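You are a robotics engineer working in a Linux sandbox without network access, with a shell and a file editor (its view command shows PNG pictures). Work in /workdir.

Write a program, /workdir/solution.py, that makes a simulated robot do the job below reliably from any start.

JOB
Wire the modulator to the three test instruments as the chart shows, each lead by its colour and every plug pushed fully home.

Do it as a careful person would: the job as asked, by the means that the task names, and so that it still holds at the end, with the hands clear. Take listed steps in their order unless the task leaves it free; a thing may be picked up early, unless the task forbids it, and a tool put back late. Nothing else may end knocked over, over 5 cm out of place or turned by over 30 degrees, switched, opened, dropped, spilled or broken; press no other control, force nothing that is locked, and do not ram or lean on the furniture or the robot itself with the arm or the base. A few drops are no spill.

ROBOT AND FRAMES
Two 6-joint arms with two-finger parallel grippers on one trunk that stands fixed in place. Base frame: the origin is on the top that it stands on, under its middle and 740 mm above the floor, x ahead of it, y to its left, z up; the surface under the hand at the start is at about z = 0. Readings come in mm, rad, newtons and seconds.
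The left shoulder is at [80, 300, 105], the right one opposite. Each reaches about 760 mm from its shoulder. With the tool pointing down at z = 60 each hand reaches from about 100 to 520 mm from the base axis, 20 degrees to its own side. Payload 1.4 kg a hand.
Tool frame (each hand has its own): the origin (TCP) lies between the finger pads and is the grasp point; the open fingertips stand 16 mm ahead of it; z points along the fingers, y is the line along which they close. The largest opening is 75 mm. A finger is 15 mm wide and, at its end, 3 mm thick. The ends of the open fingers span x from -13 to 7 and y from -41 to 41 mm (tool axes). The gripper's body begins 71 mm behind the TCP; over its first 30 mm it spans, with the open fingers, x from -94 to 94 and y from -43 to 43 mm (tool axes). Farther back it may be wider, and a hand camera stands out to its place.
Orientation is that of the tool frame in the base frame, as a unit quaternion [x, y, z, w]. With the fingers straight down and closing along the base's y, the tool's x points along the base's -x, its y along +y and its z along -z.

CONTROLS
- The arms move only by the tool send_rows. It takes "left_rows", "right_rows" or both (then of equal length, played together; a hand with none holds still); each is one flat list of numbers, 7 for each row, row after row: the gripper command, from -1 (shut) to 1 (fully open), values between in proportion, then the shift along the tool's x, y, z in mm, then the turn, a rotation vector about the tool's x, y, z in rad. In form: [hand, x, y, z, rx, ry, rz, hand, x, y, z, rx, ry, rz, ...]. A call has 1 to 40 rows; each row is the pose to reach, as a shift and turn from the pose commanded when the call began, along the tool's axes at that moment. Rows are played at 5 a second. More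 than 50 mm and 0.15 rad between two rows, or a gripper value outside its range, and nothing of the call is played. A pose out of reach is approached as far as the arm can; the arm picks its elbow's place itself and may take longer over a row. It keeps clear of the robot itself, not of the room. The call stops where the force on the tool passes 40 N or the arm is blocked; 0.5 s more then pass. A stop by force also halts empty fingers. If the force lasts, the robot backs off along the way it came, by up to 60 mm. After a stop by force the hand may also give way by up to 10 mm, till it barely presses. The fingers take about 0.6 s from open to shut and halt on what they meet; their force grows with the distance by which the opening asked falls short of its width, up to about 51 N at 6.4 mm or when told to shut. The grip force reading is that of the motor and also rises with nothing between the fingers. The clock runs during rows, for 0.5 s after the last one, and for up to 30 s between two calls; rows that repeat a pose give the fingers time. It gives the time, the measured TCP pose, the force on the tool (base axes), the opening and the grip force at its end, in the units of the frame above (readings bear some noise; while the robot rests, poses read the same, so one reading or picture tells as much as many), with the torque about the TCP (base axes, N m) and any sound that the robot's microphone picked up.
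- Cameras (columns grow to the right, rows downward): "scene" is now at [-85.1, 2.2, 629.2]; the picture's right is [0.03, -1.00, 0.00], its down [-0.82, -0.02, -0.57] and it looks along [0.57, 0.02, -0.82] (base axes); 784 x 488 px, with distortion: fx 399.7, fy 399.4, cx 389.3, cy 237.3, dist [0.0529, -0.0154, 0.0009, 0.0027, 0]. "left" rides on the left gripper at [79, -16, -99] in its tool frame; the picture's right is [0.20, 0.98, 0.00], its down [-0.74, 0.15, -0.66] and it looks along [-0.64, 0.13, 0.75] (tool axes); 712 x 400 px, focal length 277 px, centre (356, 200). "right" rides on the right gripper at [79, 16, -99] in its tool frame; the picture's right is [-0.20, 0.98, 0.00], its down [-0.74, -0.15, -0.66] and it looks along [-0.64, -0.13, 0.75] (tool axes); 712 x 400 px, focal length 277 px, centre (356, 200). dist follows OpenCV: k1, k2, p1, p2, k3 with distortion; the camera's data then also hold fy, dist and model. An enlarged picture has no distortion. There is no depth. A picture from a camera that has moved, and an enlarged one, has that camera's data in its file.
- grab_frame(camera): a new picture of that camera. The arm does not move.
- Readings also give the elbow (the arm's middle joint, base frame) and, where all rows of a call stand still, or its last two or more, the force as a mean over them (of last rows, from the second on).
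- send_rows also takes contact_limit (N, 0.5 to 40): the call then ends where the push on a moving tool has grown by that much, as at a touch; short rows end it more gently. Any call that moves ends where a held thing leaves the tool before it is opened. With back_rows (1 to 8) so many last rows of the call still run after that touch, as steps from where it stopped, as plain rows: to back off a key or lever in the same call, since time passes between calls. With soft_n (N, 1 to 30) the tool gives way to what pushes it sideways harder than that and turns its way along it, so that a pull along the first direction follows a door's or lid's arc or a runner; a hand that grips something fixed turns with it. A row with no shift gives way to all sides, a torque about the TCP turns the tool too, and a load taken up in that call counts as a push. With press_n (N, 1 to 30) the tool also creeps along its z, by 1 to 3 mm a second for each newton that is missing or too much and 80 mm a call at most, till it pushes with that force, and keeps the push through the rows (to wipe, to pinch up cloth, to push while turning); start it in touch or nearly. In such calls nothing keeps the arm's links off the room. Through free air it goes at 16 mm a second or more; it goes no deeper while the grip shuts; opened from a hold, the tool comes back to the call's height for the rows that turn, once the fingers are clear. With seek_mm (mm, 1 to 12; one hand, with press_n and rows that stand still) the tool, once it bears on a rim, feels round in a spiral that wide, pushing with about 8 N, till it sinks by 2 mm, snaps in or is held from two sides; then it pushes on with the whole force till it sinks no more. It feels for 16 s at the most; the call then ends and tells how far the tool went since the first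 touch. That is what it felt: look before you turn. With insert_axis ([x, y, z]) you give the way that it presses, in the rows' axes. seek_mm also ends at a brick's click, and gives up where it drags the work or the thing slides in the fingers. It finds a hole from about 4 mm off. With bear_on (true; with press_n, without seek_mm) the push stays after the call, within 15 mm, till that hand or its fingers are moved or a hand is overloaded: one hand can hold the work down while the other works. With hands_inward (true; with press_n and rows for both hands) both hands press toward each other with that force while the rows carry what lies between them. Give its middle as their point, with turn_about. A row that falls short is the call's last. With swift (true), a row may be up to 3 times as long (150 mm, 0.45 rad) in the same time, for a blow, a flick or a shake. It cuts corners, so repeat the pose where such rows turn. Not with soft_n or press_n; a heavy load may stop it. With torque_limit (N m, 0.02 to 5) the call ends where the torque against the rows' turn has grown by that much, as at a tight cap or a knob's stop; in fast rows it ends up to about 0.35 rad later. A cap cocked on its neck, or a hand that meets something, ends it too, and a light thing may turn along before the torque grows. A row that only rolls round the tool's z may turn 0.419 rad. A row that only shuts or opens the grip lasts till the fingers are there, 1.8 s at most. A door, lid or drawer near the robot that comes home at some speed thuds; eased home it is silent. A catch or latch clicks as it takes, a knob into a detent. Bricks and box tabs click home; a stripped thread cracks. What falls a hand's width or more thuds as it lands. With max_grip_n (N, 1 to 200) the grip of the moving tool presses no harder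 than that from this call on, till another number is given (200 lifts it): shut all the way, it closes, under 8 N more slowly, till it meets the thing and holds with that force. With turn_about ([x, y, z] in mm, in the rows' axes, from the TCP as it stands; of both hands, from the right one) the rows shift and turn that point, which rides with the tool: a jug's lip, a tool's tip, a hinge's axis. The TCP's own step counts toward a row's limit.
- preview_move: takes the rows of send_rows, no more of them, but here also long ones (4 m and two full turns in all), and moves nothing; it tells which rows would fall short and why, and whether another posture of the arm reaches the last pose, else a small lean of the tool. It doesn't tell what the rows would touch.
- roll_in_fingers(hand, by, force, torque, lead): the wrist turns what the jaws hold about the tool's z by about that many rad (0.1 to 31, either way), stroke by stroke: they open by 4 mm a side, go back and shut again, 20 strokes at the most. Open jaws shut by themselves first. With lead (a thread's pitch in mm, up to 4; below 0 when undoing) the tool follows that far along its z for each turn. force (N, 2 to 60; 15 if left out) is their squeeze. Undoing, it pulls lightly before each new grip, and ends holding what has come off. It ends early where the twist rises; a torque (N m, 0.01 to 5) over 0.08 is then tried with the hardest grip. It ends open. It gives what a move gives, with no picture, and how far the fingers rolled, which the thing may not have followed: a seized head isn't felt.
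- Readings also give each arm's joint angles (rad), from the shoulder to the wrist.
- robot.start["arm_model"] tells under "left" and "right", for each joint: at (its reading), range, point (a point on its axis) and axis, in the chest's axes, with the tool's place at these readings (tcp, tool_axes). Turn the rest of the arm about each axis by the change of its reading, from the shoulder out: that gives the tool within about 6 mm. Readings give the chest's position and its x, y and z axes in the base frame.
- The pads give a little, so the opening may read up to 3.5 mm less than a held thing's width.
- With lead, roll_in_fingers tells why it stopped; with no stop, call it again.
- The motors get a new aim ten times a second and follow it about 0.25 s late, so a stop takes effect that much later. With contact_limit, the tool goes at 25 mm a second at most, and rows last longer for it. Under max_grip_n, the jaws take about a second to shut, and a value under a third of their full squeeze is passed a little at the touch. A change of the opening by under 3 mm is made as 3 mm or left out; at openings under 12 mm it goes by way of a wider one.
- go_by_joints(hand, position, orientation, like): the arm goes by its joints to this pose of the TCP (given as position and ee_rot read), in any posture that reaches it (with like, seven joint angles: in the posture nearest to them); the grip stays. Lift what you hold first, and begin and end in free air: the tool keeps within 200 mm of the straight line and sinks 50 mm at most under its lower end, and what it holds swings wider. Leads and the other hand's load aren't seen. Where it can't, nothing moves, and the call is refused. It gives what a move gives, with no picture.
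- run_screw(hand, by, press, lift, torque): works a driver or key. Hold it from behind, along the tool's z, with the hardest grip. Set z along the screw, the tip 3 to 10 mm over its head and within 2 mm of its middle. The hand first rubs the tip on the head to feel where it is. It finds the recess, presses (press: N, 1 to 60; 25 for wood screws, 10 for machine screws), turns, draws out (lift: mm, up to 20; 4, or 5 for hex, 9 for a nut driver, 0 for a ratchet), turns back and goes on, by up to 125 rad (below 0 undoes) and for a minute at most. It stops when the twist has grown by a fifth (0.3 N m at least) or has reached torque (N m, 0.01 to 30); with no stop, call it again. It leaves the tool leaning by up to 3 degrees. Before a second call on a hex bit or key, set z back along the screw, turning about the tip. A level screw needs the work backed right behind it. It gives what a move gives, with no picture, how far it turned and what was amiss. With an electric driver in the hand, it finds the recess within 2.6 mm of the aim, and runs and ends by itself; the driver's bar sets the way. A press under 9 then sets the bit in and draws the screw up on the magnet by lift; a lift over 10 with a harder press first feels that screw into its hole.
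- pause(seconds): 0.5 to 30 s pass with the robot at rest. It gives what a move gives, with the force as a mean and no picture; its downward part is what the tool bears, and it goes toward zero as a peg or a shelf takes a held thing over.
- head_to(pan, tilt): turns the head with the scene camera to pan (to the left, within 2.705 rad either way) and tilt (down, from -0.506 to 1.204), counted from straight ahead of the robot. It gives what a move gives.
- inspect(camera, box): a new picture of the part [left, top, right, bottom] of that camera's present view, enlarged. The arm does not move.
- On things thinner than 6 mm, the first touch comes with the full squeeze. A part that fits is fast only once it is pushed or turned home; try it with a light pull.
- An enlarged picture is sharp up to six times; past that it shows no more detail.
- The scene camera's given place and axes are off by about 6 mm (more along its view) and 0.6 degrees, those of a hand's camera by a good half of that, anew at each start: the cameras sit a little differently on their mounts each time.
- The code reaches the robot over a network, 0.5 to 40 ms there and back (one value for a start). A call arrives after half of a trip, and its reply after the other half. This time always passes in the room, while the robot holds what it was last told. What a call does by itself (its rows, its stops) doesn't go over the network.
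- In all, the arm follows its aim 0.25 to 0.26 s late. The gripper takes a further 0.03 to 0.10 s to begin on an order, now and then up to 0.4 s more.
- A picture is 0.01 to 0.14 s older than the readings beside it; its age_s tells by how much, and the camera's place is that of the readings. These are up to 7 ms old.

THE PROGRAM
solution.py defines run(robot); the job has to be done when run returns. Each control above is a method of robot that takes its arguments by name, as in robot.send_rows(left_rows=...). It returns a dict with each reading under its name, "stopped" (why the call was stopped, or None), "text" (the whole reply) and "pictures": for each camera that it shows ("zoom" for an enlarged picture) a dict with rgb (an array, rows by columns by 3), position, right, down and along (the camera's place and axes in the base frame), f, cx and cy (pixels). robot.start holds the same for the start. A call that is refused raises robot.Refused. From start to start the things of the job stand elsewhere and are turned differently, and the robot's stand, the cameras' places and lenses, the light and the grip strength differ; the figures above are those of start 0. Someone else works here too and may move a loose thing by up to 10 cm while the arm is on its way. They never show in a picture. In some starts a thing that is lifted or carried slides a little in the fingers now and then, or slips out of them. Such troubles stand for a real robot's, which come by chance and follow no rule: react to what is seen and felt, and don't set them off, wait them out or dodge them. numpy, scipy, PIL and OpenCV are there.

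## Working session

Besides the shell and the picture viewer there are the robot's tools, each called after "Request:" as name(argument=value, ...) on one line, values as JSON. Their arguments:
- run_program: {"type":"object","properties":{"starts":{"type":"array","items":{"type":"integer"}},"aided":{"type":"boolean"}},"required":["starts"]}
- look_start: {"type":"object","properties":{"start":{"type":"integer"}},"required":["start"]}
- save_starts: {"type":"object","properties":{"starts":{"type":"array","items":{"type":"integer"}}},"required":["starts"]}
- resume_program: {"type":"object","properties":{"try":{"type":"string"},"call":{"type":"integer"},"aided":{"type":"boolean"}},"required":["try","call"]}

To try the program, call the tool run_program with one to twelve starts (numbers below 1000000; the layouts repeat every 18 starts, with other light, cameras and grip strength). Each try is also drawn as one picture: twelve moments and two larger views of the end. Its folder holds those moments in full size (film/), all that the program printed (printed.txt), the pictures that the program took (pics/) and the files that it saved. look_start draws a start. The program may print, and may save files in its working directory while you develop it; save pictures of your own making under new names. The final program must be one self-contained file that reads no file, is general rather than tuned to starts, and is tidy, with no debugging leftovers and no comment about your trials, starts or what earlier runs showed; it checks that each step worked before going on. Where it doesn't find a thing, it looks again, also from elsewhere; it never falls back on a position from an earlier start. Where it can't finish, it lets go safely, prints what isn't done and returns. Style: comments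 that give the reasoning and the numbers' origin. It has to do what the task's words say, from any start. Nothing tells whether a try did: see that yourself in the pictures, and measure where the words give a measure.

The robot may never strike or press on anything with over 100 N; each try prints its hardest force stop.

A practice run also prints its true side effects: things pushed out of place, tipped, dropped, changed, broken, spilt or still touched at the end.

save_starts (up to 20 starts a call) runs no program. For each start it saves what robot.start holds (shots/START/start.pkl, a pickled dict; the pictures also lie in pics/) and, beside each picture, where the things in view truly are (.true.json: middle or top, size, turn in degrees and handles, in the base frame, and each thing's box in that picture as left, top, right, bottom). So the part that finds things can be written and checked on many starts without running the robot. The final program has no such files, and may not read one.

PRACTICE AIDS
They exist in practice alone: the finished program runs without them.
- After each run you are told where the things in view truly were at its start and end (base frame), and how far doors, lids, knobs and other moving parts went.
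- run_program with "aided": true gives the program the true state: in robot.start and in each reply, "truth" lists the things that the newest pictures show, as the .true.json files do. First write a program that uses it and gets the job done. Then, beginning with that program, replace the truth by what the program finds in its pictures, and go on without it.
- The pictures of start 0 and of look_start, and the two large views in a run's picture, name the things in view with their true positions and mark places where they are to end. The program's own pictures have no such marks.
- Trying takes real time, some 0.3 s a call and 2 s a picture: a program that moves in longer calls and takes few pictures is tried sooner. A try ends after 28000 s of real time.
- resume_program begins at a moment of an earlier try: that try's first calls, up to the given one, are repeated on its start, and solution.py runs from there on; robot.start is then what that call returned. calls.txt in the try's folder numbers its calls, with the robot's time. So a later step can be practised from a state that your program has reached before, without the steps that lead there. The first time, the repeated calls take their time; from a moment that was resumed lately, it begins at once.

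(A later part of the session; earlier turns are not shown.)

View /workdir/pics/m.png

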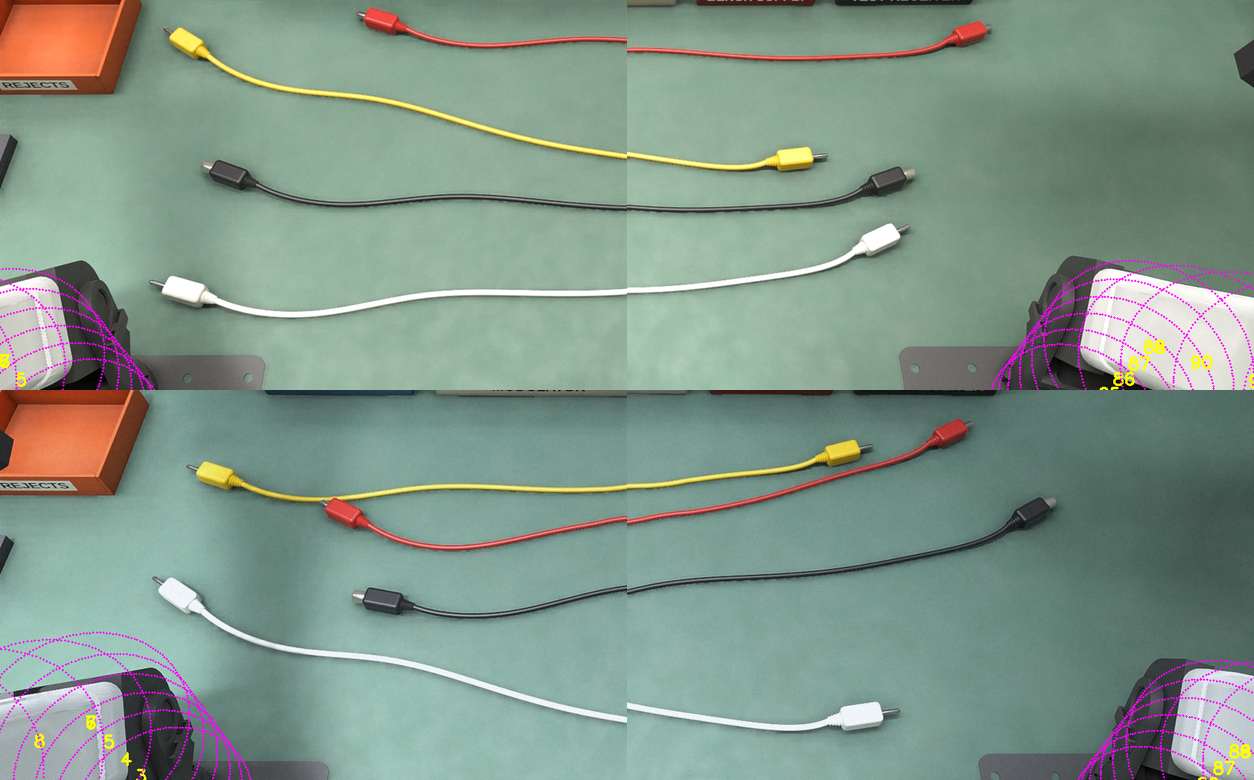

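```bash
cd /workdir; wc -l src/*.py; cat src/f_job.py
```

```text
  210 src/a_base.py
  112 src/b_row.py
   61 src/c_plug.py
  243 src/d_arm.py
   95 src/e_insert.py
  213 src/e_survey.py
  511 src/f_job.py
   37 src/x_common.py
   55 src/x_dev.py
   58 src/x_dev2.py
   27 src/x_devtools.py
   52 src/x_exp1.py
   25 src/x_exp2.py
   13 src/x_exp3.py
   22 src/x_exp4.py
   57 src/x_exp5.py
   13 src/x_exp6.py
   10 src/z_run.py
 1814 total


# ---------------------------------------------------------------- the job

def grasp_pose(lean, flip, x, z):
    """The tool in a plug's frame, with the fingertips' middle at x and their lowest corner at z."""
    return flat_pose(x, 0, z + FINGER_REAR * np.sin(lean), flip) @ pose(R=leaning(lean)) @ pose((0, 0, -FINGER_END))


def plug_box(k):
    """What a plug in socket k takes up, with its stiff sleeve: near, far, right, left, height."""
    return -45, 0, SOCKET_Y[k] - 8, SOCKET_Y[k] + 8, SOCKET_Z + 8


# For plugging in. The fingers are broad plates: upright they would meet the cases' top edges before
# the plug is home, and leaning much more the hand's camera would meet the mat.
GRASP = grasp_pose(np.radians(40), 0, -19.7, -6.6)
# For laying a plug elsewhere. The tips stay 3 to 5 mm up, above most of a cord that lies beside it.
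SHIFTING_GRASPS = [grasp_pose(lean, flip, x, z) for x, z in ((-14, -4), (-9, -2), (-19, -2))
                   for lean in (0.25, 0, 0.6) for flip in (0, np.pi)]
# For pulling a plug out by its cord, which is then treated like a plug's body lying at the same place.
CORD_GRASPS = [grasp_pose(lean, flip, -BODY_LENGTH / 2, -BODY_HALF) for lean in (0.15, 0.5) for flip in (0, np.pi)]
HOVER = 55.0            # the highest place from which the hand's camera still sees the plug
# The held plug is measured here (socket frame): nose down, so that bare mat lies behind its outline.
CHECKPOINT = pose((-70, 0, -8), turn((0, 0.55, 0)))
RELEASE_OPENING = 26.0  # lets go of the 14 mm body and stays clear of the next plug, 42 mm away
MIN_SLACK = 0.1         # rad: covers the joints' zero errors and sag
MIN_CLEARANCE = 4.0     # what the head's pictures may be off by, against the instruments
CLEAR = 0.45            # open plugs score over 0.6 in a survey, other things under 0.4
MAX_MOVES = 32

Plug = namedtuple("Plug", "colour pose clarity")
Move = namedtuple("Move", "plug hand grasp socket spot by_cord", defaults=(None, None, False))   # to a socket or to a spot


class Job:
    def __init__(self, robot):
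        self.robot, self.readings = robot, dict(robot.start)
        self.hands = left, right = [Hand(robot, name, self.readings) for name in ("left", "right")]
        left.other, right.other = right, left
        self.scene = None       # the scene camera's whole picture
        self.row = None
        self.wiring = None      # colour: its two sockets
        self.serves = {}        # socket: the hands that can push a plug into it
        self.plugged = {}       # socket: colour
        self.made = []          # all moves so far
        self.failures = []      # the moves that came to nothing
        self.seen_close = []    # the plugs' poses as the hands' cameras found them

    # ------------------------------------------------------------ getting one's bearings

    def socket(self, k):
        return self.row @ pose((0, SOCKET_Y[k], SOCKET_Z))

    def park(self, hand):
        """High and drawn back, where the arm hides least of the mat."""
        hand.travel(flat_pose(255, hand.side * 355, 250, hand.side * 0.27) @ pose(R=leaning(0.55)), step=45)

    def turn_head(self, pan, tilt):
        self.readings.update(self.robot.head_to(pan=pan, tilt=tilt))
        self.scene = View(self.robot.grab_frame(camera="scene")["pictures"]["scene"])

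    def enlarge(self, points):
        """A scene picture of these points of the row frame."""
        box = self.scene.box_round(self.scene.project(apply(self.row, points)))
        return View(self.robot.inspect(camera="scene", box=box)["pictures"]["zoom"])

    def sight(self, hand):
        """Find the tool's true pose from the instruments' fronts in its camera."""
        view = hand.look()
        found = track_row(view, inv(view.T) @ self.row, apply(inv(self.row), hand.tool()[:3, 3]))
        if found is not None:
            hand.sighted(self.row @ inv(found) @ inv(hand.mount))
        return found is not None

    def calibrate(self, hand):
        """The camera's place from the fingertips against the mat, then the joints' errors from the row."""
        for y in (190, 130, 70):
            hand.travel(flat_pose(min(self.row[0, 3] - 125, 300), hand.side * y, 130, -hand.side * 0.3) @ pose(R=leaning(0.1)))
            mount, share = fit_mount(hand.look(apply(hand.tool(), (5, 0, 8)), 32), hand.mount, FULL_OPENING)
            if share > 0.45:
                hand.mount = mount
                break
        for y, yaw in ((170, 0), (60, -0.3), (-40, 0.4), (120, 0.2), (0, 0)):
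            T = self.row @ flat_pose(-100, hand.side * y, 80, hand.side * yaw) @ pose(R=leaning(0.6))
            if len(hand.sightings) < 3 and hand.reaches(T):
                hand.go(T)
                self.sight(hand)
        if not hand.sightings:
            raise Setback(f"the {hand.name} camera does not find the instruments")

    def prepare(self):
        for hand in self.hands:
            self.park(hand)
        for pan, tilt in ((0, 0.95), (0.2, 0.85), (-0.2, 0.85), (0, 0.75)):
            self.turn_head(pan, tilt)
            self.row = locate_row(self.scene)
            if self.row is not None:
                self.wiring = read_chart(self.enlarge(chart_plane(*grid((-260, 260), (80, 240)).T)), self.row)
            if self.wiring:
                break
        else:
            raise Setback("the instruments and their chart are not to be seen")
        for hand in self.hands:
            self.calibrate(hand)
            self.park(hand)
        for k in sum(self.wiring.values(), ()):
            self.serves[k] = [hand for hand in self.hands if self.can_serve(hand, k)]

    def surveys(self):
        """Looks at the mat: from the head, also at its edges if a plug is missing, and at last with the hands."""
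        def survey(views, looking=None):
            return Survey(self.row, views, sum((hand.spheres(hand is not looking) for hand in self.hands), [(np.zeros(3), 65)]))

        (near, right), (far, left) = AREA
        views = [self.enlarge(grid((90 - self.row[0, 3], far), sides, (0,))) for sides in ((-400, 10), (-10, 390))]
        seen = survey(views)
        if any(sum(clarity > CLEAR for clarity, _ in seen.plugs(colour)) < len(self.open_sockets(colour)) for colour in COLOURS):
            self.turn_head(0, 1.15)
            seen = survey([self.enlarge(grid((near, far), (y - 225, y + 225), (0,))) for y in (right + 225, left - 225)] + views)
            self.turn_head(0, 0.95)
        yield seen
        for hand in self.hands:
            # From over the middle, towards the foot of the other arm.
            T = flat_pose(240, hand.side * 30, 170, -hand.side * 1.9) @ pose(R=leaning(0))
            if hand.reaches(T):
                hand.travel(T)
                seen = survey([hand.look()], hand)
                self.park(hand)
                yield seen

    # ------------------------------------------------------------ planning

    def clearance(self, T, opening=30.0, load=np.zeros((0, 3)), boxes=None):
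        """How far the hand at T, and these points that it carries, keep off what stands on the bench."""
        if boxes is None:
            boxes = [(0, CASE_DEPTH, right, left, top) for left, right, top in CASES] + BESIDE + [plug_box(k) for k in self.plugged]
        x0, x1, y0, y1, top = np.array(boxes).T
        x, y, z = apply(inv(self.row) @ T, np.r_[hand_points(opening), load]).T[..., None]
        return np.max([x0 - x, x - x1, y0 - y, y - y1, z - top], 0).min()

    def ease(self, hand, G):
        """How well a hand can come down to a grasp G: the joints' slack, or -1."""
        q = hand.chain.solve(G) if self.clearance(G) > MIN_CLEARANCE else None
        return -1.0 if q is None else min(hand.chain.slack(q), hand.chain.slack(hand.chain.solve(shifted(G, (0, 0, HOVER)), q)))

    def comes_down(self, hand, G):
        """Whether the robot's own body leaves room for a grasp that may turn out 8 mm from G."""
        return hand.reaches(shifted(G, (0, 0, HOVER)), G, *(shifted(G, d) for d in grid((-8, 8), (-8, 8), (0,))))

    def can_serve(self, hand, k):
        S, chain = self.socket(k), hand.chain
        poses = [S @ P @ GRASP for P in (CHECKPOINT, pose((-45, 0, 0)), np.eye(4))]
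        postures = [chain.solve(T) for T in poses]
        if postures[-1] is not None:
            postures.append(chain.wound_up(postures[-1], MAX_PUSH * S[:3, 0], S[:3, 3]))
        return min(map(chain.slack, postures)) > MIN_SLACK and hand.reaches(*poses)

    def open_sockets(self, colour):
        return [k for k in self.wiring[colour] if k not in self.plugged]

    def failed(self, plug, by_cord=False):
        """The moves that came to nothing with this plug where it lies now."""
        return [move for move in self.failures
                if move.plug.colour == plug.colour and move.by_cord == by_cord and gap(move.plug.pose @ MIDDLE, plug.pose @ MIDDLE)[0] < 25]

    def refined(self, P):
        """A plug that has been seen from close by, and still lies there, is known better from that."""
        return next((Q for Q in self.seen_close[::-1] if gap(P @ MIDDLE, Q @ MIDDLE)[0] < 10 and gap(P, Q)[1] < 0.15), P)

    def loose_plugs(self, survey):
        plugs = []
        for colour in COLOURS:
            found = [Plug(colour, self.refined(P), clarity) for clarity, P in survey.plugs(colour)]
            # More clear plugs on the mat than open sockets: one has come out again.
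            taken = [(survey.cord_at(colour, k), k) for k in self.wiring[colour] if k in self.plugged]
            if sum(plug.clarity > 0.65 for plug in found) > 2 - len(taken) and taken and min(taken)[0] < 0.2:
                del self.plugged[min(taken)[1]]
            found = [plug for plug in found if len(self.failed(plug)) < (5 if plug.clarity > CLEAR else 1)]
            plugs += found[:len(self.open_sockets(colour))]
        return plugs

    def direct_moves(self, plug, partner):
        """The ways to take a plug from where it lies to a socket, each with its merit."""
        sockets, failed = self.open_sockets(plug.colour), self.failed(plug)
        if sum(move.socket is not None for move in failed) >= 2:
            return
        for hand in self.hands:
            ease = self.ease(hand, plug.pose @ GRASP)
            for k in sockets:
                if ease > MIN_SLACK and hand in self.serves[k]:
                    # The ends keep their sides, so that the lead is not twisted. The nearer hand is the more exact.
                    lies_left = plug.pose[1, 3] > partner.pose[1, 3] if partner else np.sin(heading(plug.pose)) > 0
                    twisted = len(sockets) == 2 and lies_left != (k == min(sockets))
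                    reach = np.linalg.norm(plug.pose[:2, 3] - hand.chain.points[0, :2])
                    merit = min(ease, 0.4) - 0.9 * twisted - reach / 1500 - 0.5 * sum(move.hand is hand for move in failed)
                    yield merit, Move(plug, hand, GRASP, socket=k)

    def flat(self, T):
        """Place and heading in the row frame, each as x + iy."""
        T = inv(self.row) @ T
        return complex(*T[:2, 3]), np.exp(1j * heading(T))

    def lying(self, place, way):
        return self.row @ flat_pose(place.real, place.imag, BODY_HALF, np.angle(way)) @ inv(MIDDLE)

    def other_end(self, colour, partner):
        """The pose of a lead's other plug, or None, and whether it is plugged in."""
        fixed = [self.socket(k) for k in self.wiring[colour] if k in self.plugged]
        return fixed[0] if fixed else partner and partner.pose, bool(fixed)

    def spots(self, survey, plug, partner):
        """Bare places from which the plug could go straight to a socket, those that ask least of the cord first."""
        sockets = self.open_sockets(plug.colour)
        x, y, yaw = grid(range(-290, -60, 20), range(-275, 276, 25), np.radians(range(-162, 163, 18))).T
        places, ways, (place, way) = x + 1j * y, np.exp(1j * yaw), self.flat(plug.pose @ MIDDLE)
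        # The cord is springy: a plug best stays where it is laid if it is swung round the lead's other end.
        other, fixed = self.other_end(plug.colour, partner)
        anchor = place - CORD_LENGTH * way if other is None else self.flat(other @ pose((-45, 0, 0)))[0]
        chords, chord = places - anchor, place - anchor
        room = survey.at(survey.room, on_mat(places[:, None] + ways[:, None] * (-16, 0, 19), BODY_HALF)).min(1)
        costs = (np.abs(places - place) / 130 + 1.5 * np.abs(np.angle(ways * chord / (way * chords + 1e-9)))
                 + np.maximum(0, abs(chord) - np.abs(chords)) / 100 + np.maximum(0, 28 - room) / 5)
        allowed = (np.abs(places - place) > 35) & (x + self.row[0, 3] > 150)
        if fixed:
            allowed &= np.abs(chords) < max(CORD_LENGTH - 50, abs(chord))
        # The cord may still turn the plug when it is let go; where it has done so before, more is allowed for.
        again = any(move.spot is not None and gap(move.spot @ MIDDLE, plug.pose @ MIDDLE)[0] < 25 for move in self.made)
        turns = np.array([0, -0.3, 0.3]) * (2 if again else 1)
        for i in np.flatnonzero(allowed)[np.argsort(costs[allowed])][:1500]:
            spot = self.lying(places[i], ways[i])
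            hands = [hand for hand in self.hands if any(hand in self.serves[k] for k in sockets) and all(
                self.ease(hand, about_middle(spot, angles=(0, 0, turned)) @ GRASP) > 2 * MIN_SLACK for turned in turns)]
            if any(self.comes_down(hand, spot @ GRASP) for hand in hands):
                yield spot

    def holds(self, survey, plug, by_cord=False):
        """The hands and grasps that could take a plug or a piece of cord just to move it, the best first."""
        def merit(hand, grasp):
            again = sum(move.hand is hand and np.allclose(move.grasp, grasp) for move in self.failed(plug, by_cord))
            crowding = survey.crowding(plug.colour, plug.pose, apply(grasp, (0, 0, FINGER_END))[0])
            G = plug.pose @ grasp
            return min(self.ease(hand, G), 0.3) + min(self.clearance(G), 12) / 40 - 0.2 * again - crowding

        holds = [(hand, grasp) for grasp in (CORD_GRASPS if by_cord else SHIFTING_GRASPS) for hand in self.hands
                 if self.ease(hand, plug.pose @ grasp) > MIN_SLACK / 2]
        return (hold for hold in sorted(holds, key=lambda hold: -round(merit(*hold), 1)) if self.comes_down(hold[0], plug.pose @ hold[1]))

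    def transfer(self, survey, plug, spots, by_cord=False):
        """The move to the first of these spots that one of the holds allows, or None."""
        holds = list(self.holds(survey, plug, by_cord))
        for spot in islice(spots, 25 if holds else 0):
            for hand, grasp in holds:
                if self.ease(hand, spot @ grasp) > MIN_SLACK:
                    # The wrist must not take the long way round, which would wind the cord on the fingers.
                    route = hand.route(plug.pose @ grasp, spot @ grasp, 0)
                    swing = np.ptp(np.unwrap([heading(T @ inv(grasp)) for T in route]))
                    if swing < 3.3 and self.comes_down(hand, spot @ grasp):
                        return Move(plug, hand, grasp, spot=spot, by_cord=by_cord)
        return None

    def pull(self, survey, colour, plug, partner):
        """A move that draws a plug into the open by its cord, or None. With no plug given, one that is not seen."""
        other, fixed = self.other_end(colour, partner)
        if (plug is None and other is None) or sum(move.by_cord and move.plug.colour == colour for move in self.made) >= 6:
            return None
        cord = survey.trace(colour, plug.pose) if plug else survey.trace(colour, other)[::-1]
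        unseen = 0 if plug else CORD_LENGTH - STEP * len(cord)
        x, y = grid(range(-270, -60, 20), range(-350, 351, 35)).T
        goals = (x + 1j * y)[x + self.row[0, 3] > 180]
        for i in range(2, len(cord) - 2, 3):
            ahead, way = unseen + STEP * i, cord[i - 2] - cord[i + 2]
            piece = Plug(colour, self.lying(cord[i], way), 1.0)
            # From a socket the cord hangs in the air for some 130 mm.
            if fixed and CORD_LENGTH - ahead < 130:
                break
            if survey.crowding(colour, piece.pose, -BODY_LENGTH / 2) > 0.03 or self.failed(piece, True):
                continue
            # The plug trails like a thing on a string, and should come to lie well within both hands' reach.
            back = cord[0] - goals
            ends = goals + back / np.abs(back) * np.minimum(ahead + 25, np.abs(back) + unseen)
            inside = np.clip(ends.real, max(210 - self.row[0, 3], -230), -100) + 1j * np.clip(ends.imag, -230, 230)
            costs = np.abs(ends - inside) + 0.15 * np.abs(goals - cord[i]) + 15 * np.abs(np.angle(back / way))
            allowed = np.abs(back) > STEP * i + 40
            if fixed:
                allowed &= np.abs(goals - self.flat(other @ pose((-45, 0, 0)))[0]) < CORD_LENGTH - ahead - 20
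            order = np.flatnonzero(allowed)[np.argsort(costs[allowed])]
            move = self.transfer(survey, piece, (self.lying(goals[k], back[k]) for k in order), by_cord=True)
            if move:
                return move
        # The cord may run out of sight behind an arm; then it is followed from its other end.
        return plug and self.pull(survey, colour, None, partner)

    def options(self, survey):
        """What could be done next: merit, colour, plug (None if unseen), the lead's other loose plug, direct move."""
        plugs = self.loose_plugs(survey)
        # The loose plugs to which a plug in each open socket would bar the way.
        bars = {k: [plug for plug in plugs if self.clearance(plug.pose @ GRASP, boxes=[plug_box(k)]) < 10]
                for k in self.serves if k not in self.plugged}
        for colour in COLOURS:
            sockets, ends = self.open_sockets(colour), [plug for plug in plugs if plug.colour == colour]
            if len(ends) < len(sockets):
                yield 0.0, colour, None, ends[0] if ends else None, None
            for plug, partner in zip(ends, ends[::-1] if len(ends) == 2 else [None]):
                # A lead is finished before the next is begun. One that lies on top goes first, or it would be hooked,
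                # and so do plugs near the fronts, before loops of cord come to lie on them.
                merit = 2.0 * (len(sockets) == 1) + apply(inv(self.row), plug.pose[:3, 3])[0] / 400
                merit += 0.8 * bool(partner and survey.on_top(colour, plug.pose, partner.pose))
                merit -= 3 * max(0, 0.7 - plug.clarity) + 0.7 * len(self.failed(plug))
                crowded = 10 * max(0, survey.crowding(colour, plug.pose, apply(GRASP, (0, 0, FINGER_END))[0]) - 0.06)
                early = [k for k in sockets if any(other is not plug for other in bars[k])]
                direct = list(self.direct_moves(plug, partner))
                for more, move in direct:
                    yield merit + more - crowded - 1.2 * bool(early) - 2.5 * (move.socket in early), colour, plug, partner, move
                # A plug whose socket has to wait is shifted only if it is in the way itself.
                waits = bool(early and direct) and not any(other is plug for barred in bars.values() for other in barred)
                yield merit - 1.4 - 3.7 * waits, colour, plug, partner, None

    def best_move(self, survey):
        for _, colour, plug, partner, move in sorted(self.options(survey), key=lambda option: -option[0]):
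            if move is None:
                move = plug and self.transfer(survey, plug, self.spots(survey, plug, partner)) or self.pull(survey, colour, plug, partner)
            elif not self.comes_down(move.hand, plug.pose @ GRASP):
                continue
            elif len(self.open_sockets(colour)) == 2 and not (partner and next(self.holds(survey, partner), None)):
                # The other end is out of reach, and is more easily drawn out while this one is still loose.
                move = self.pull(survey, colour, partner, plug) or move
            if move:
                return move
        return None

    # ------------------------------------------------------------ picking up and putting down

    def find_plug(self, hand, colour, P, near):
        """The plug's pose from the hand's camera, looked for round P, and more widely if it is not there."""
        for radius, reach, span, enough in ((22, 70, 0.05, 0.55), (30, 90, 0.3, 0.38)) if near else ((34, 80, 0.3, 0.5), (55, 140, 0.7, 0.45)):
            view = hand.look((P @ MIDDLE)[:3, 3], radius)
            C = inv(view.T) @ P
            if span < 0.1:
                guesses = [about_middle(C, (x, 0, 0), (0, pitch, yaw)) for x, pitch, yaw in grid((-5, 0, 5), *[(-span, 0, span)] * 2)]
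            else:
                # A twisted cord may keep the body rolled on one of its edges.
                C = inv(view.T) @ laid_flat(P)
                guesses = [about_middle(C, angles=(roll, pitch, yaw)) for yaw in np.linspace(-span, span, 9 if span < 0.5 else 15)
                           for roll, pitch in ((0, -0.15), (0, 0), (0, 0.15), (-0.4, 0), (0.4, 0), (np.pi / 4, 0))]
            for found, share in fit_plug(view, guesses, C, (0.3, 0.1, 0.3, 10, 10, 4), reach):
                same = near and gap(found @ MIDDLE, C @ MIDDLE)[0] < 9
                if share > enough and abs((view.T @ found @ MIDDLE)[2, 3] - BODY_HALF) < 15 and (same or has_colour(view, found, colour)):
                    return view.T @ found
        raise Setback("the plug is not where it was seen")

    def is_held(self, move):
        """The pads give: the 14 mm body reads about 12.8, or 14.3 over its edges, and the 5 mm cord 1.5 to 3."""
        least, most = (0.8, 7) if move.by_cord else (11.5, 15.5)
        return not move.hand.opening and least < move.hand.reading("grip_width") < most

    def straddle_cord(self, move):
        hand, G = move.hand, move.plug.pose @ move.grasp
        hand.opening = 36.0     # for the errors of the head's picture and of the arm together
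        hand.travel(shifted(G, (0, 0, 30)))
        hand.nudge(shifted(G, (0, 0, 8)))
        hand.touch_down(G)
        return move.plug.pose

    def straddle_plug(self, move):
        """Set the fingers round the plug; returns where it lies."""
        (colour, P, _), hand, grasp = move[:3]
        hand.opening = 30.0
        hand.travel(shifted(P @ grasp, (0, 0, HOVER)))
        P = self.find_plug(hand, colour, P, near=False)
        if self.clearance(laid_flat(P) @ grasp, 23) < 1:
            self.seen_close.append(laid_flat(P))
            raise Setback("there is no room for the fingers")
        hand.nudge(shifted(laid_flat(P) @ grasp, (0, 0, 15)))
        P = laid_flat(self.find_plug(hand, colour, P, near=True))
        # A narrow opening, so that a cord beside the plug stays outside the fingers.
        hand.opening = 23.0
        hand.nudge(shifted(P @ grasp, (0, 0, 5)))
        hand.nudge(P @ grasp)
        return P

    def pick(self, move):
        P = self.straddle_cord(move) if move.by_cord else self.straddle_plug(move)
        move.hand.grip(0.0)
        if not self.is_held(move):
            move.hand.grip(RELEASE_OPENING)
            raise Setback("the fingers did not close on it alone")
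        return P

    def carry(self, move, goal):
        """As low as the way allows, so as not to strain the cord."""
        hand, load = move.hand, apply(inv(move.grasp), grid((-40, 0, PIN_LENGTH[move.plug.colour]), (0,), (-9, 7)))
        for height in (50 if move.by_cord else 70, 100, TRAVEL_HEIGHT + 10):
            if all(self.clearance(T, 14, load) > MIN_CLEARANCE for T in hand.route(hand.tool(), goal, height)):
                break
        # A plug that is drawn by its cord may snag; 18 N is more than the joints' friction shows.
        hand.limits = {"contact_limit": 18} if move.by_cord else {}
        try:
            hand.travel(goal, height, step=22)
        finally:
            hand.limits = {}
        if not self.is_held(move):
            raise Setback("it has slipped")

    def put_down(self, move, P):
        self.carry(move, shifted(P @ move.grasp, (0, 0, 12)))
        move.hand.nudge(shifted(P @ move.grasp, (0, 0, 4 if move.by_cord else 1)))
        move.hand.grip(RELEASE_OPENING)

    # ------------------------------------------------------------ plugging in

    def measure_held(self, hand):
        """The plug's pose in the tool frame, or None. The fingers fix its y and its yaw."""
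        view = hand.look((hand.tool() @ inv(GRASP) @ MIDDLE)[:3, 3], 18)
        C, image = inv(GRASP @ hand.mount), against_mat(view)
        guesses = [about_middle(C, (x, 0, z), (roll, pitch, 0))
                   for x, z, roll, pitch in grid(range(-8, 9, 4), (-4, 0, 4), (0, np.pi / 4), np.linspace(-0.3, 0.3, 9))]
        for found, share in fit_plug(view, guesses, C, (0.5, 0.1, 0.005, 3, 0.1, 3), 35, lambda C: held_outline(C, hand.mount)):
            # A crease of the body or the gap between the fingers can pass for the outline. Only the true top
            # edge has the mat's hue above it and another below; the cases mirror that hue, but are much darker.
            D, outline = inv(C) @ found, held_outline(found, hand.mount)
            _, y, z = (outline[0] @ D[:3, :3].T).T
            uv, inward = edge_frame(view, found, outline)
            above, below = (pixels_at(image, (uv + d * inward)[(z > 5) & (np.abs(y) < 5)]) for d in (-8, 12))
            edge = (np.ptp(above, axis=1) < 0.06) & (above[:, 1] > -0.8) & (np.ptp(below, axis=1) > 0.09)
            if share > 0.35 and edge.sum() > len(edge) / 2:
                # The pin is round, so only where it points counts.
                return inv(GRASP) @ pose(D[:3, 3], turn((0, -np.arcsin(D[2, 0]), 0)))
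        return None

    def plug_in(self, move):
        hand, S = move.hand, self.socket(move.socket)
        held = inv(GRASP)
        self.carry(move, S @ CHECKPOINT @ GRASP)
        # A second and a third try aim a little off, in case the pin is not quite where it is measured.
        for attempt, aside in enumerate((0, 0.9, -0.9)):
            # A cord on the mat behind the plug spoils the picture; then it is taken from elsewhere.
            for step, (x, y) in enumerate(((0, 0), (-12, 12), (-12, -12))):
                if attempt or step:
                    hand.go(S @ pose((x, y, 0)) @ CHECKPOINT @ GRASP, step=20)
                measured = self.measure_held(hand)
                if measured is not None:
                    held = measured
                    break
            if not self.is_held(move) or self.clearance(S @ inv(held), 14) < 1 or gap(GRASP @ held, np.eye(4))[1] > 0.33:
                raise Setback("the plug sits badly in the fingers")
            if Insertion(hand, S @ pose((0, 0, aside)), held, PIN_LENGTH[move.plug.colour], self.sight).run():
                self.plugged[move.socket] = move.plug.colour
                hand.grip(RELEASE_OPENING)
                hand.follow([hand.command @ pose((0, 0, -45))], step=15)
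                return
        raise Setback("the plug does not go in")

    # ------------------------------------------------------------ the whole

    def withdraw(self, move, lay):
        """After a setback: back away from the fronts, and lay a held plug down where it was taken."""
        hand = move.hand
        try:
            ahead = apply(inv(self.row), hand.tool()[:3, 3])[0] + 75
            if lay is not None and ahead > 0:
                hand.follow([shifted(hand.command, -ahead * self.row[:3, 0])], step=10)
            if self.is_held(move):
                self.put_down(move, lay)
        except Setback as setback:
            print(f"While withdrawing: {setback}")
        if not hand.opening:
            hand.grip(RELEASE_OPENING)

    def make(self, move):
        lay = None
        self.made.append(move)
        try:
            lay = self.pick(move)
            if move.socket is None:
                self.put_down(move, move.spot)
            else:
                self.plug_in(move)
        except Setback as setback:
            print(f"The {move.plug.colour} {'cord' if move.by_cord else 'plug'}: {setback}")
            self.failures.append(move)
            self.withdraw(move, lay)
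        self.park(move.hand)

    def work(self):
        self.prepare()
        for _ in range(MAX_MOVES):
            move = None
            for survey in self.surveys():
                move = self.best_move(survey)
                if move or len(self.plugged) == len(self.serves):
                    break
            if not move:
                return
            self.make(move)

    def let_go(self):
        """Open both hands and take them out of the way, as far as that can be done."""
        for hand in self.hands:
            try:
                hand.grip(max(hand.opening, RELEASE_OPENING))
                self.park(hand)
            except Setback as setback:
                print(f"The {hand.name} hand stays where it is: {setback}")

    def report(self):
        if not self.wiring:
            print("Not done: no lead is plugged in.")
        for colour in self.wiring or ():
            missing = [k + 1 for k in self.open_sockets(colour)]
            print(f"Not done: no {colour} plug in socket {missing}, counted from the left." if missing else f"The {colour} lead is in.")
```

```bash
cd /workdir; cat src/e_survey.py
```

```text
# ---------------------------------------------------------------- colours and the chart

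COLOURS = tuple(PIN_LENGTH)


def ramp(value, low, high):
    return np.clip((value - low) / (high - low), 0, 1)


def colour_shares(difference):
    """How much each pixel is of each lead's colour, from its log RGB less that of the green mat.

    Against the mat, (green, red less green, blue less green) measures about (0.5, 0.35, -1) on yellow,
    (0.55, 0.2, 0.1) on white, (-0.6, 1.1, 0) on red and (-0.6, 0.2, 0.1) on black. Shade changes the first alone;
    glare takes up to half off the others, and an overexposed yellow keeps only 0.15 of its lack of blue.
    """
    red, green, blue = np.moveaxis(difference, -1, 0)
    yellow = np.maximum(ramp(green - blue, 0.17, 0.4), ramp(green - blue, 0.04, 0.13) * ramp(red, 0.15, 0.3))
    reddish = ramp(red - green, 0.38, 0.62) * (1 - yellow)
    neutral = ramp(red + blue - 2 * green, 0.05, 0.15) * (1 - yellow - reddish)
    # A black plug's flanks mirror the mat, but are darker than any shadow on it.
    black = np.maximum(neutral * ramp(-green, 0.03, 0.25), ramp(-difference.max(-1), 0.5, 0.8))
    return {"yellow": yellow, "white": neutral * ramp(green, 0.05, 0.25), "red": reddish, "black": black}


def against_mat(view):
    """A close picture's log RGB less the mat's, which makes up the greenest third of it."""
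    image = np.log(blur(view.rgb, 1.5) + 10)
    pixels = image[::6, ::6].reshape(-1, 3)
    greenness = pixels[:, 1] - pixels[:, [0, 2]].max(1)
    return image - np.median(pixels[greenness >= np.quantile(greenness, 0.67)], 0)


def pixels_at(image, uv):
    return np.stack([map_coordinates(channel, uv.T[::-1] - 0.5, order=1, mode="nearest") for channel in image.transpose(2, 0, 1)], -1)


def has_colour(view, C, colour):
    """Whether a plug at pose C in a hand's camera is of this colour; it may lie in the hand's shadow."""
    inside = pixels_at(against_mat(view), view.pixels(apply(C, grid(range(-26, -1, 4), (-4, 0, 4), (-4, 0, 4)))))
    return max(colour_shares(inside + shade)[colour].mean() for shade in (0, 0.4)) > 0.35


def chart_plane(y, z):
    """Points of the row frame on the card that leans behind the instruments; a rough plane will do."""
    return np.stack([200 + 0.4 * (z - 133), y, z], -1)


def read_chart(view, row):
    """Each colour's two sockets, or None. The chart draws the ten sockets as grey discs, in their true order."""
    y, z = np.meshgrid(np.arange(300, -300, -0.5), np.arange(260, 60, -0.5))
    image = np.log(blur(view.sample(view.rgb, apply(row, chart_plane(y, z))), 1.0) + 10)
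    grey = image.mean(2)
    # A disc is 13 mm wide and evenly grey, with lighter paper all round but for a line below it.
    core = cv2.getStructuringElement(cv2.MORPH_ELLIPSE, (15, 15))
    lightest, darkest = cv2.dilate(grey, core), cv2.erode(grey, core)
    around = np.min([np.roll(grey, (round(19 * np.sin(a)), round(19 * np.cos(a))), (0, 1))
                     for a in np.radians(range(-30, 211, 20))], 0)
    score = blur(around - 2 * lightest + darkest, 1.5)
    v, u = np.nonzero((score == cv2.dilate(score, np.ones((21, 21)))) & (score > 0.04))
    lines = [np.abs(v - v0 - slope * (u - u0)) < 6 for u0, v0 in zip(u, v) for slope in np.arange(-0.1, 0.1, 0.005)]
    on_line = max(lines, key=np.sum, default=[])
    if np.sum(on_line) != len(SOCKET_Y):
        return None
    wiring = {colour: () for colour in COLOURS}
    for k, (u0, v0) in enumerate(sorted(zip(u[on_line], v[on_line]))):
        across = image[v0 + 18:v0 + 26, u0 - 18:u0 + 19].mean(0)
        across = across - (across[0] + across[-1]) / 2
        red, green, blue = across[16:21].mean(0)
        # The white line is hardly lighter than the paper, but it has a dark border as all lines do.
        if np.ptp(across[:, 1]) > 0.15:
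            wiring["yellow" if green - blue > 0.4 else "red" if red - green > 0.4 else "black" if green < -0.6 else "white"] += (k,)
    return wiring if all(len(sockets) == 2 for sockets in wiring.values()) else None


# ---------------------------------------------------------------- the mat from above

AREA = np.array([(-420, -470), (-8, 430)])    # row frame: from the arms' bases to the fronts, and past both ends
# Places in a plug's frame by which it is known.
IN_BODY = grid(np.arange(-25, -2, 4.4), (0,), (-3, 3))
ON_RELIEF = grid((-32, -35, -38), (0,), (0,))
ON_CORD = grid((-42, -46, -50), (0,), (-2,))
ON_PIN = grid((5, 7, 9), (0,), (0,))
AHEAD = np.r_[grid((16, 20, 24), (-3, 3), (0,)), grid((3, 6), (-7, 7), (0,))]
FLANK = np.r_[grid(np.arange(-26, 0, 5), (10,), (0,)), grid((-38, -42), (8,), (0,))]
CORD_LENGTH = 400.0     # between the plugs' sleeves
STEP = 5.0


def on_mat(places, z):
    """Points from places written as x + iy."""
    return np.stack([places.real, places.imag, np.full(places.shape, z)], -1)


class Survey:
    """The mat at the plugs' height, 1 mm to a pixel, from pictures that were all taken from one place."""

    def __init__(self, row, views, spheres):
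        """spheres: middles and radii that cover the robot, which hides what lies behind it."""
        self.row, self.eye = row, apply(inv(row), views[0].T[:3, 3])
        x, y = np.meshgrid(*map(np.arange, *AREA), indexing="ij")
        P = apply(row, np.stack([x, y, np.full(x.shape, BODY_HALF)], -1))
        rgb, self.seen = np.zeros(P.shape, np.float32), np.zeros(x.shape, bool)
        for view in views:
            inside = view.inside(view.project(P), 2)
            rgb[inside] = view.sample(view.rgb, P)[inside]
            self.seen |= inside
        for x0, x1, y0, y1, _ in BESIDE:
            self.seen &= ~((x > x0) & (x < x1) & (y > y0) & (y < y1))
        rays = unit(P - views[0].T[:3, 3])
        for middle, radius in spheres:
            towards = middle - views[0].T[:3, 3]
            self.seen &= rays @ towards < np.sqrt(max(towards @ towards - radius ** 2, 0))
        image = np.log(blur(rgb, 0.8) + 10)
        image[~self.seen] = np.median(image[self.seen], 0) if self.seen.any() else 0
        # Light and shade vary over the mat, so each place is compared with the green round it.
        rough = image - cv2.resize(median_filter(image[8::16, 8::16], (11, 11, 1)), image.shape[1::-1])
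        green = self.seen & (np.ptp(rough, axis=2) < 0.09)
        weight = cv2.erode(green.astype(np.float32), np.ones((7, 7))) * np.exp(3 * np.minimum(rough[..., 1], 0))
        mat = (blur(image * weight[..., None], 14) + 1e-3 * (image - rough)) / (blur(weight, 14)[..., None] + 1e-3)
        self.shares = {colour: share * self.seen for colour, share in colour_shares(image - mat).items()}
        # The rim of red on green looks black, and so do the steel plates under the arms.
        plates = (np.abs(P[..., 0] - 60) < 50) & (np.abs(np.abs(P[..., 1]) - 300) < 115)
        self.shares["black"] *= ~plates * (1 - ramp(cv2.dilate(self.shares["red"], np.ones((5, 5))), 0, 0.5))
        self.grey = cv2.dilate(self.shares["white"] + self.shares["black"], np.ones((3, 3)))
        self.room = cv2.distanceTransform((self.seen & (sum(self.shares.values()) < 0.5)).astype(np.uint8), cv2.DIST_L2, 3)

    def apparent(self, Q):
        """Where points of the row frame appear from the camera."""
        return self.eye[:2] + (Q[..., :2] - self.eye[:2]) * (self.eye[2] - BODY_HALF) / (self.eye[2] - Q[..., 2:])

    def at(self, image, Q):
        return map_coordinates(image, np.moveaxis(self.apparent(Q) - AREA[0], -1, 0), order=1, output=float)

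    def under(self, image, P, points):
        return self.at(image, apply(inv(self.row) @ P, points))

    def likeness(self, share, middles, yaw):
        """How well a plug with this heading fits at each of these middles: about 1 for a clear one."""
        def mean(points, image=share):
            return self.at(image, middles[:, None] + apply(flat_pose(0, 0, 0, yaw) @ inv(MIDDLE), points)).mean(1)

        # Seen aslant, the body also covers some mat on either side of it.
        slant = (middles[0] - self.eye)[:2] @ (-np.sin(yaw), np.cos(yaw)) / self.eye[2]
        flank = FLANK + (0, 5 * abs(slant), 0)
        body = np.min([mean(IN_BODY + (0, y, 0)) for y in (-4.5, 0, 4.5)], 0)
        cord = np.max([mean(ON_CORD + (0, y, 0)) for y in (-4, -2, 0, 2, 4)], 0)
        return (body - 0.7 * np.maximum(mean(flank), mean(flank * (1, -1, 1))) - 0.4 * mean(AHEAD)
                + 0.3 * (mean(ON_RELIEF) - 1) + 0.2 * (cord - 1) + 0.2 * (mean(ON_PIN, self.grey) - 1))

    def plugs(self, colour):
        """How clear each of this colour's plugs is and its pose, the clearest first."""
        share = self.shares[colour]
        thick = blur(share, 4)      # a cord reaches 0.5 in this, a body over 0.8; larger things stay full in a wider blur
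        peaks = np.argwhere((thick == cv2.dilate(thick, np.ones((11, 11)))) & (thick > 0.55) & (blur(share, 9) < 0.95))
        found = []
        if colour == "black":       # a part of an arm may stand out of its cover
            share = np.maximum(share, ~self.seen)
        for peak in peaks:
            middles = grid(*(v + np.arange(-6, 7, 2) for v in peak + AREA[0]), (BODY_HALF,))
            yaws = np.radians(np.arange(0, 360, 7.5))
            scores = np.array([self.likeness(share, middles, yaw) for yaw in yaws])
            # Poses that fit nearly as well as the best are averaged.
            weights = np.maximum(scores - scores.max() + 0.1, 0)
            middle = np.average(middles, 0, weights.sum(0))
            yaw = np.angle(weights.sum(1) @ np.exp(1j * yaws))
            found.append((scores.max(), self.row @ flat_pose(*middle, yaw) @ inv(MIDDLE)))
        plugs = []
        for score, P in sorted(found, key=lambda f: -f[0]):
            if score > 0.2 and all(gap(P @ MIDDLE, Q @ MIDDLE)[0] > 14 for _, Q in plugs):
                plugs.append((score, P))
        return plugs

    def crowding(self, colour, P, x):
        """The share that other leads take up of the place for fingers at x along this plug."""
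        others = sum(share for other, share in self.shares.items() if other != colour)
        return self.under(others, P, grid(x + np.arange(-12, 13, 2), range(-16, 17, 2), (0,))).mean()

    def on_top(self, colour, P, Q):
        """Whether the lead between two plugs is seen in one piece, with no other lying over it."""
        _, pieces = cv2.connectedComponents((blur(self.shares[colour], 1.0) > 0.3).astype(np.uint8))
        a, b = (np.median(self.under(pieces, T, IN_BODY)) for T in (P, Q))
        return a == b

    def cord_at(self, colour, k):
        """How plainly a cord of this colour comes out of socket k; where that is hidden, it is taken to."""
        points = grid((-46, -50, -54), SOCKET_Y[k] + np.arange(-8, 9), (SOCKET_Z - 2,))
        return self.at(self.shares[colour] + ~self.seen, points).reshape(3, -1).max(1).mean()

    def trace(self, colour, P):
        """Follow the cord from a plug at P, under other cords too: places (row frame, x + iy) STEP apart."""
        own = blur(self.shares[colour], 1.2)
        either = np.maximum(own, 0.4 * blur(sum(self.shares.values()), 1.2))
        start, behind = self.apparent(apply(inv(self.row) @ P, [(-40, 0, 0), (-41, 0, 0)])) @ (1, 1j)
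        places, way, blind = [start], behind - start, 0
        bends = np.radians(np.arange(-40, 41, 4))
        while len(places) < CORD_LENGTH / STEP and blind < 14:
            ways = way / abs(way) * np.exp(1j * bends)
            ahead = self.at(either, on_mat(places[-1] + ways[:, None] * np.arange(3, 16, 1.5), BODY_HALF))
            way = ways[np.argmax(ahead.mean(1) - 0.15 * bends ** 2)]
            places.append(places[-1] + STEP * way)
            blind = blind + 1 if self.at(own, on_mat(np.array(places[-1:]), BODY_HALF)) < 0.3 else 0
        return np.array(places[:len(places) - blind])

    def lying_over(self, colour, cord):
        """The other leads that lie over a traced cord, each with the index of the last such place."""
        fine = np.arange(0, len(cord) - 1, 1 / STEP)
        points = on_mat(np.interp(fine, range(len(cord)), cord), BODY_HALF)
        hidden = self.at(cv2.dilate(self.shares[colour], np.ones((3, 3))), points) < 0.4
        over = {other: fine[hidden & (self.at(share, points) > 0.6)] for other, share in self.shares.items()}
        return {other: int(at[-1]) + 1 for other, at in over.items() if len(at)}
```

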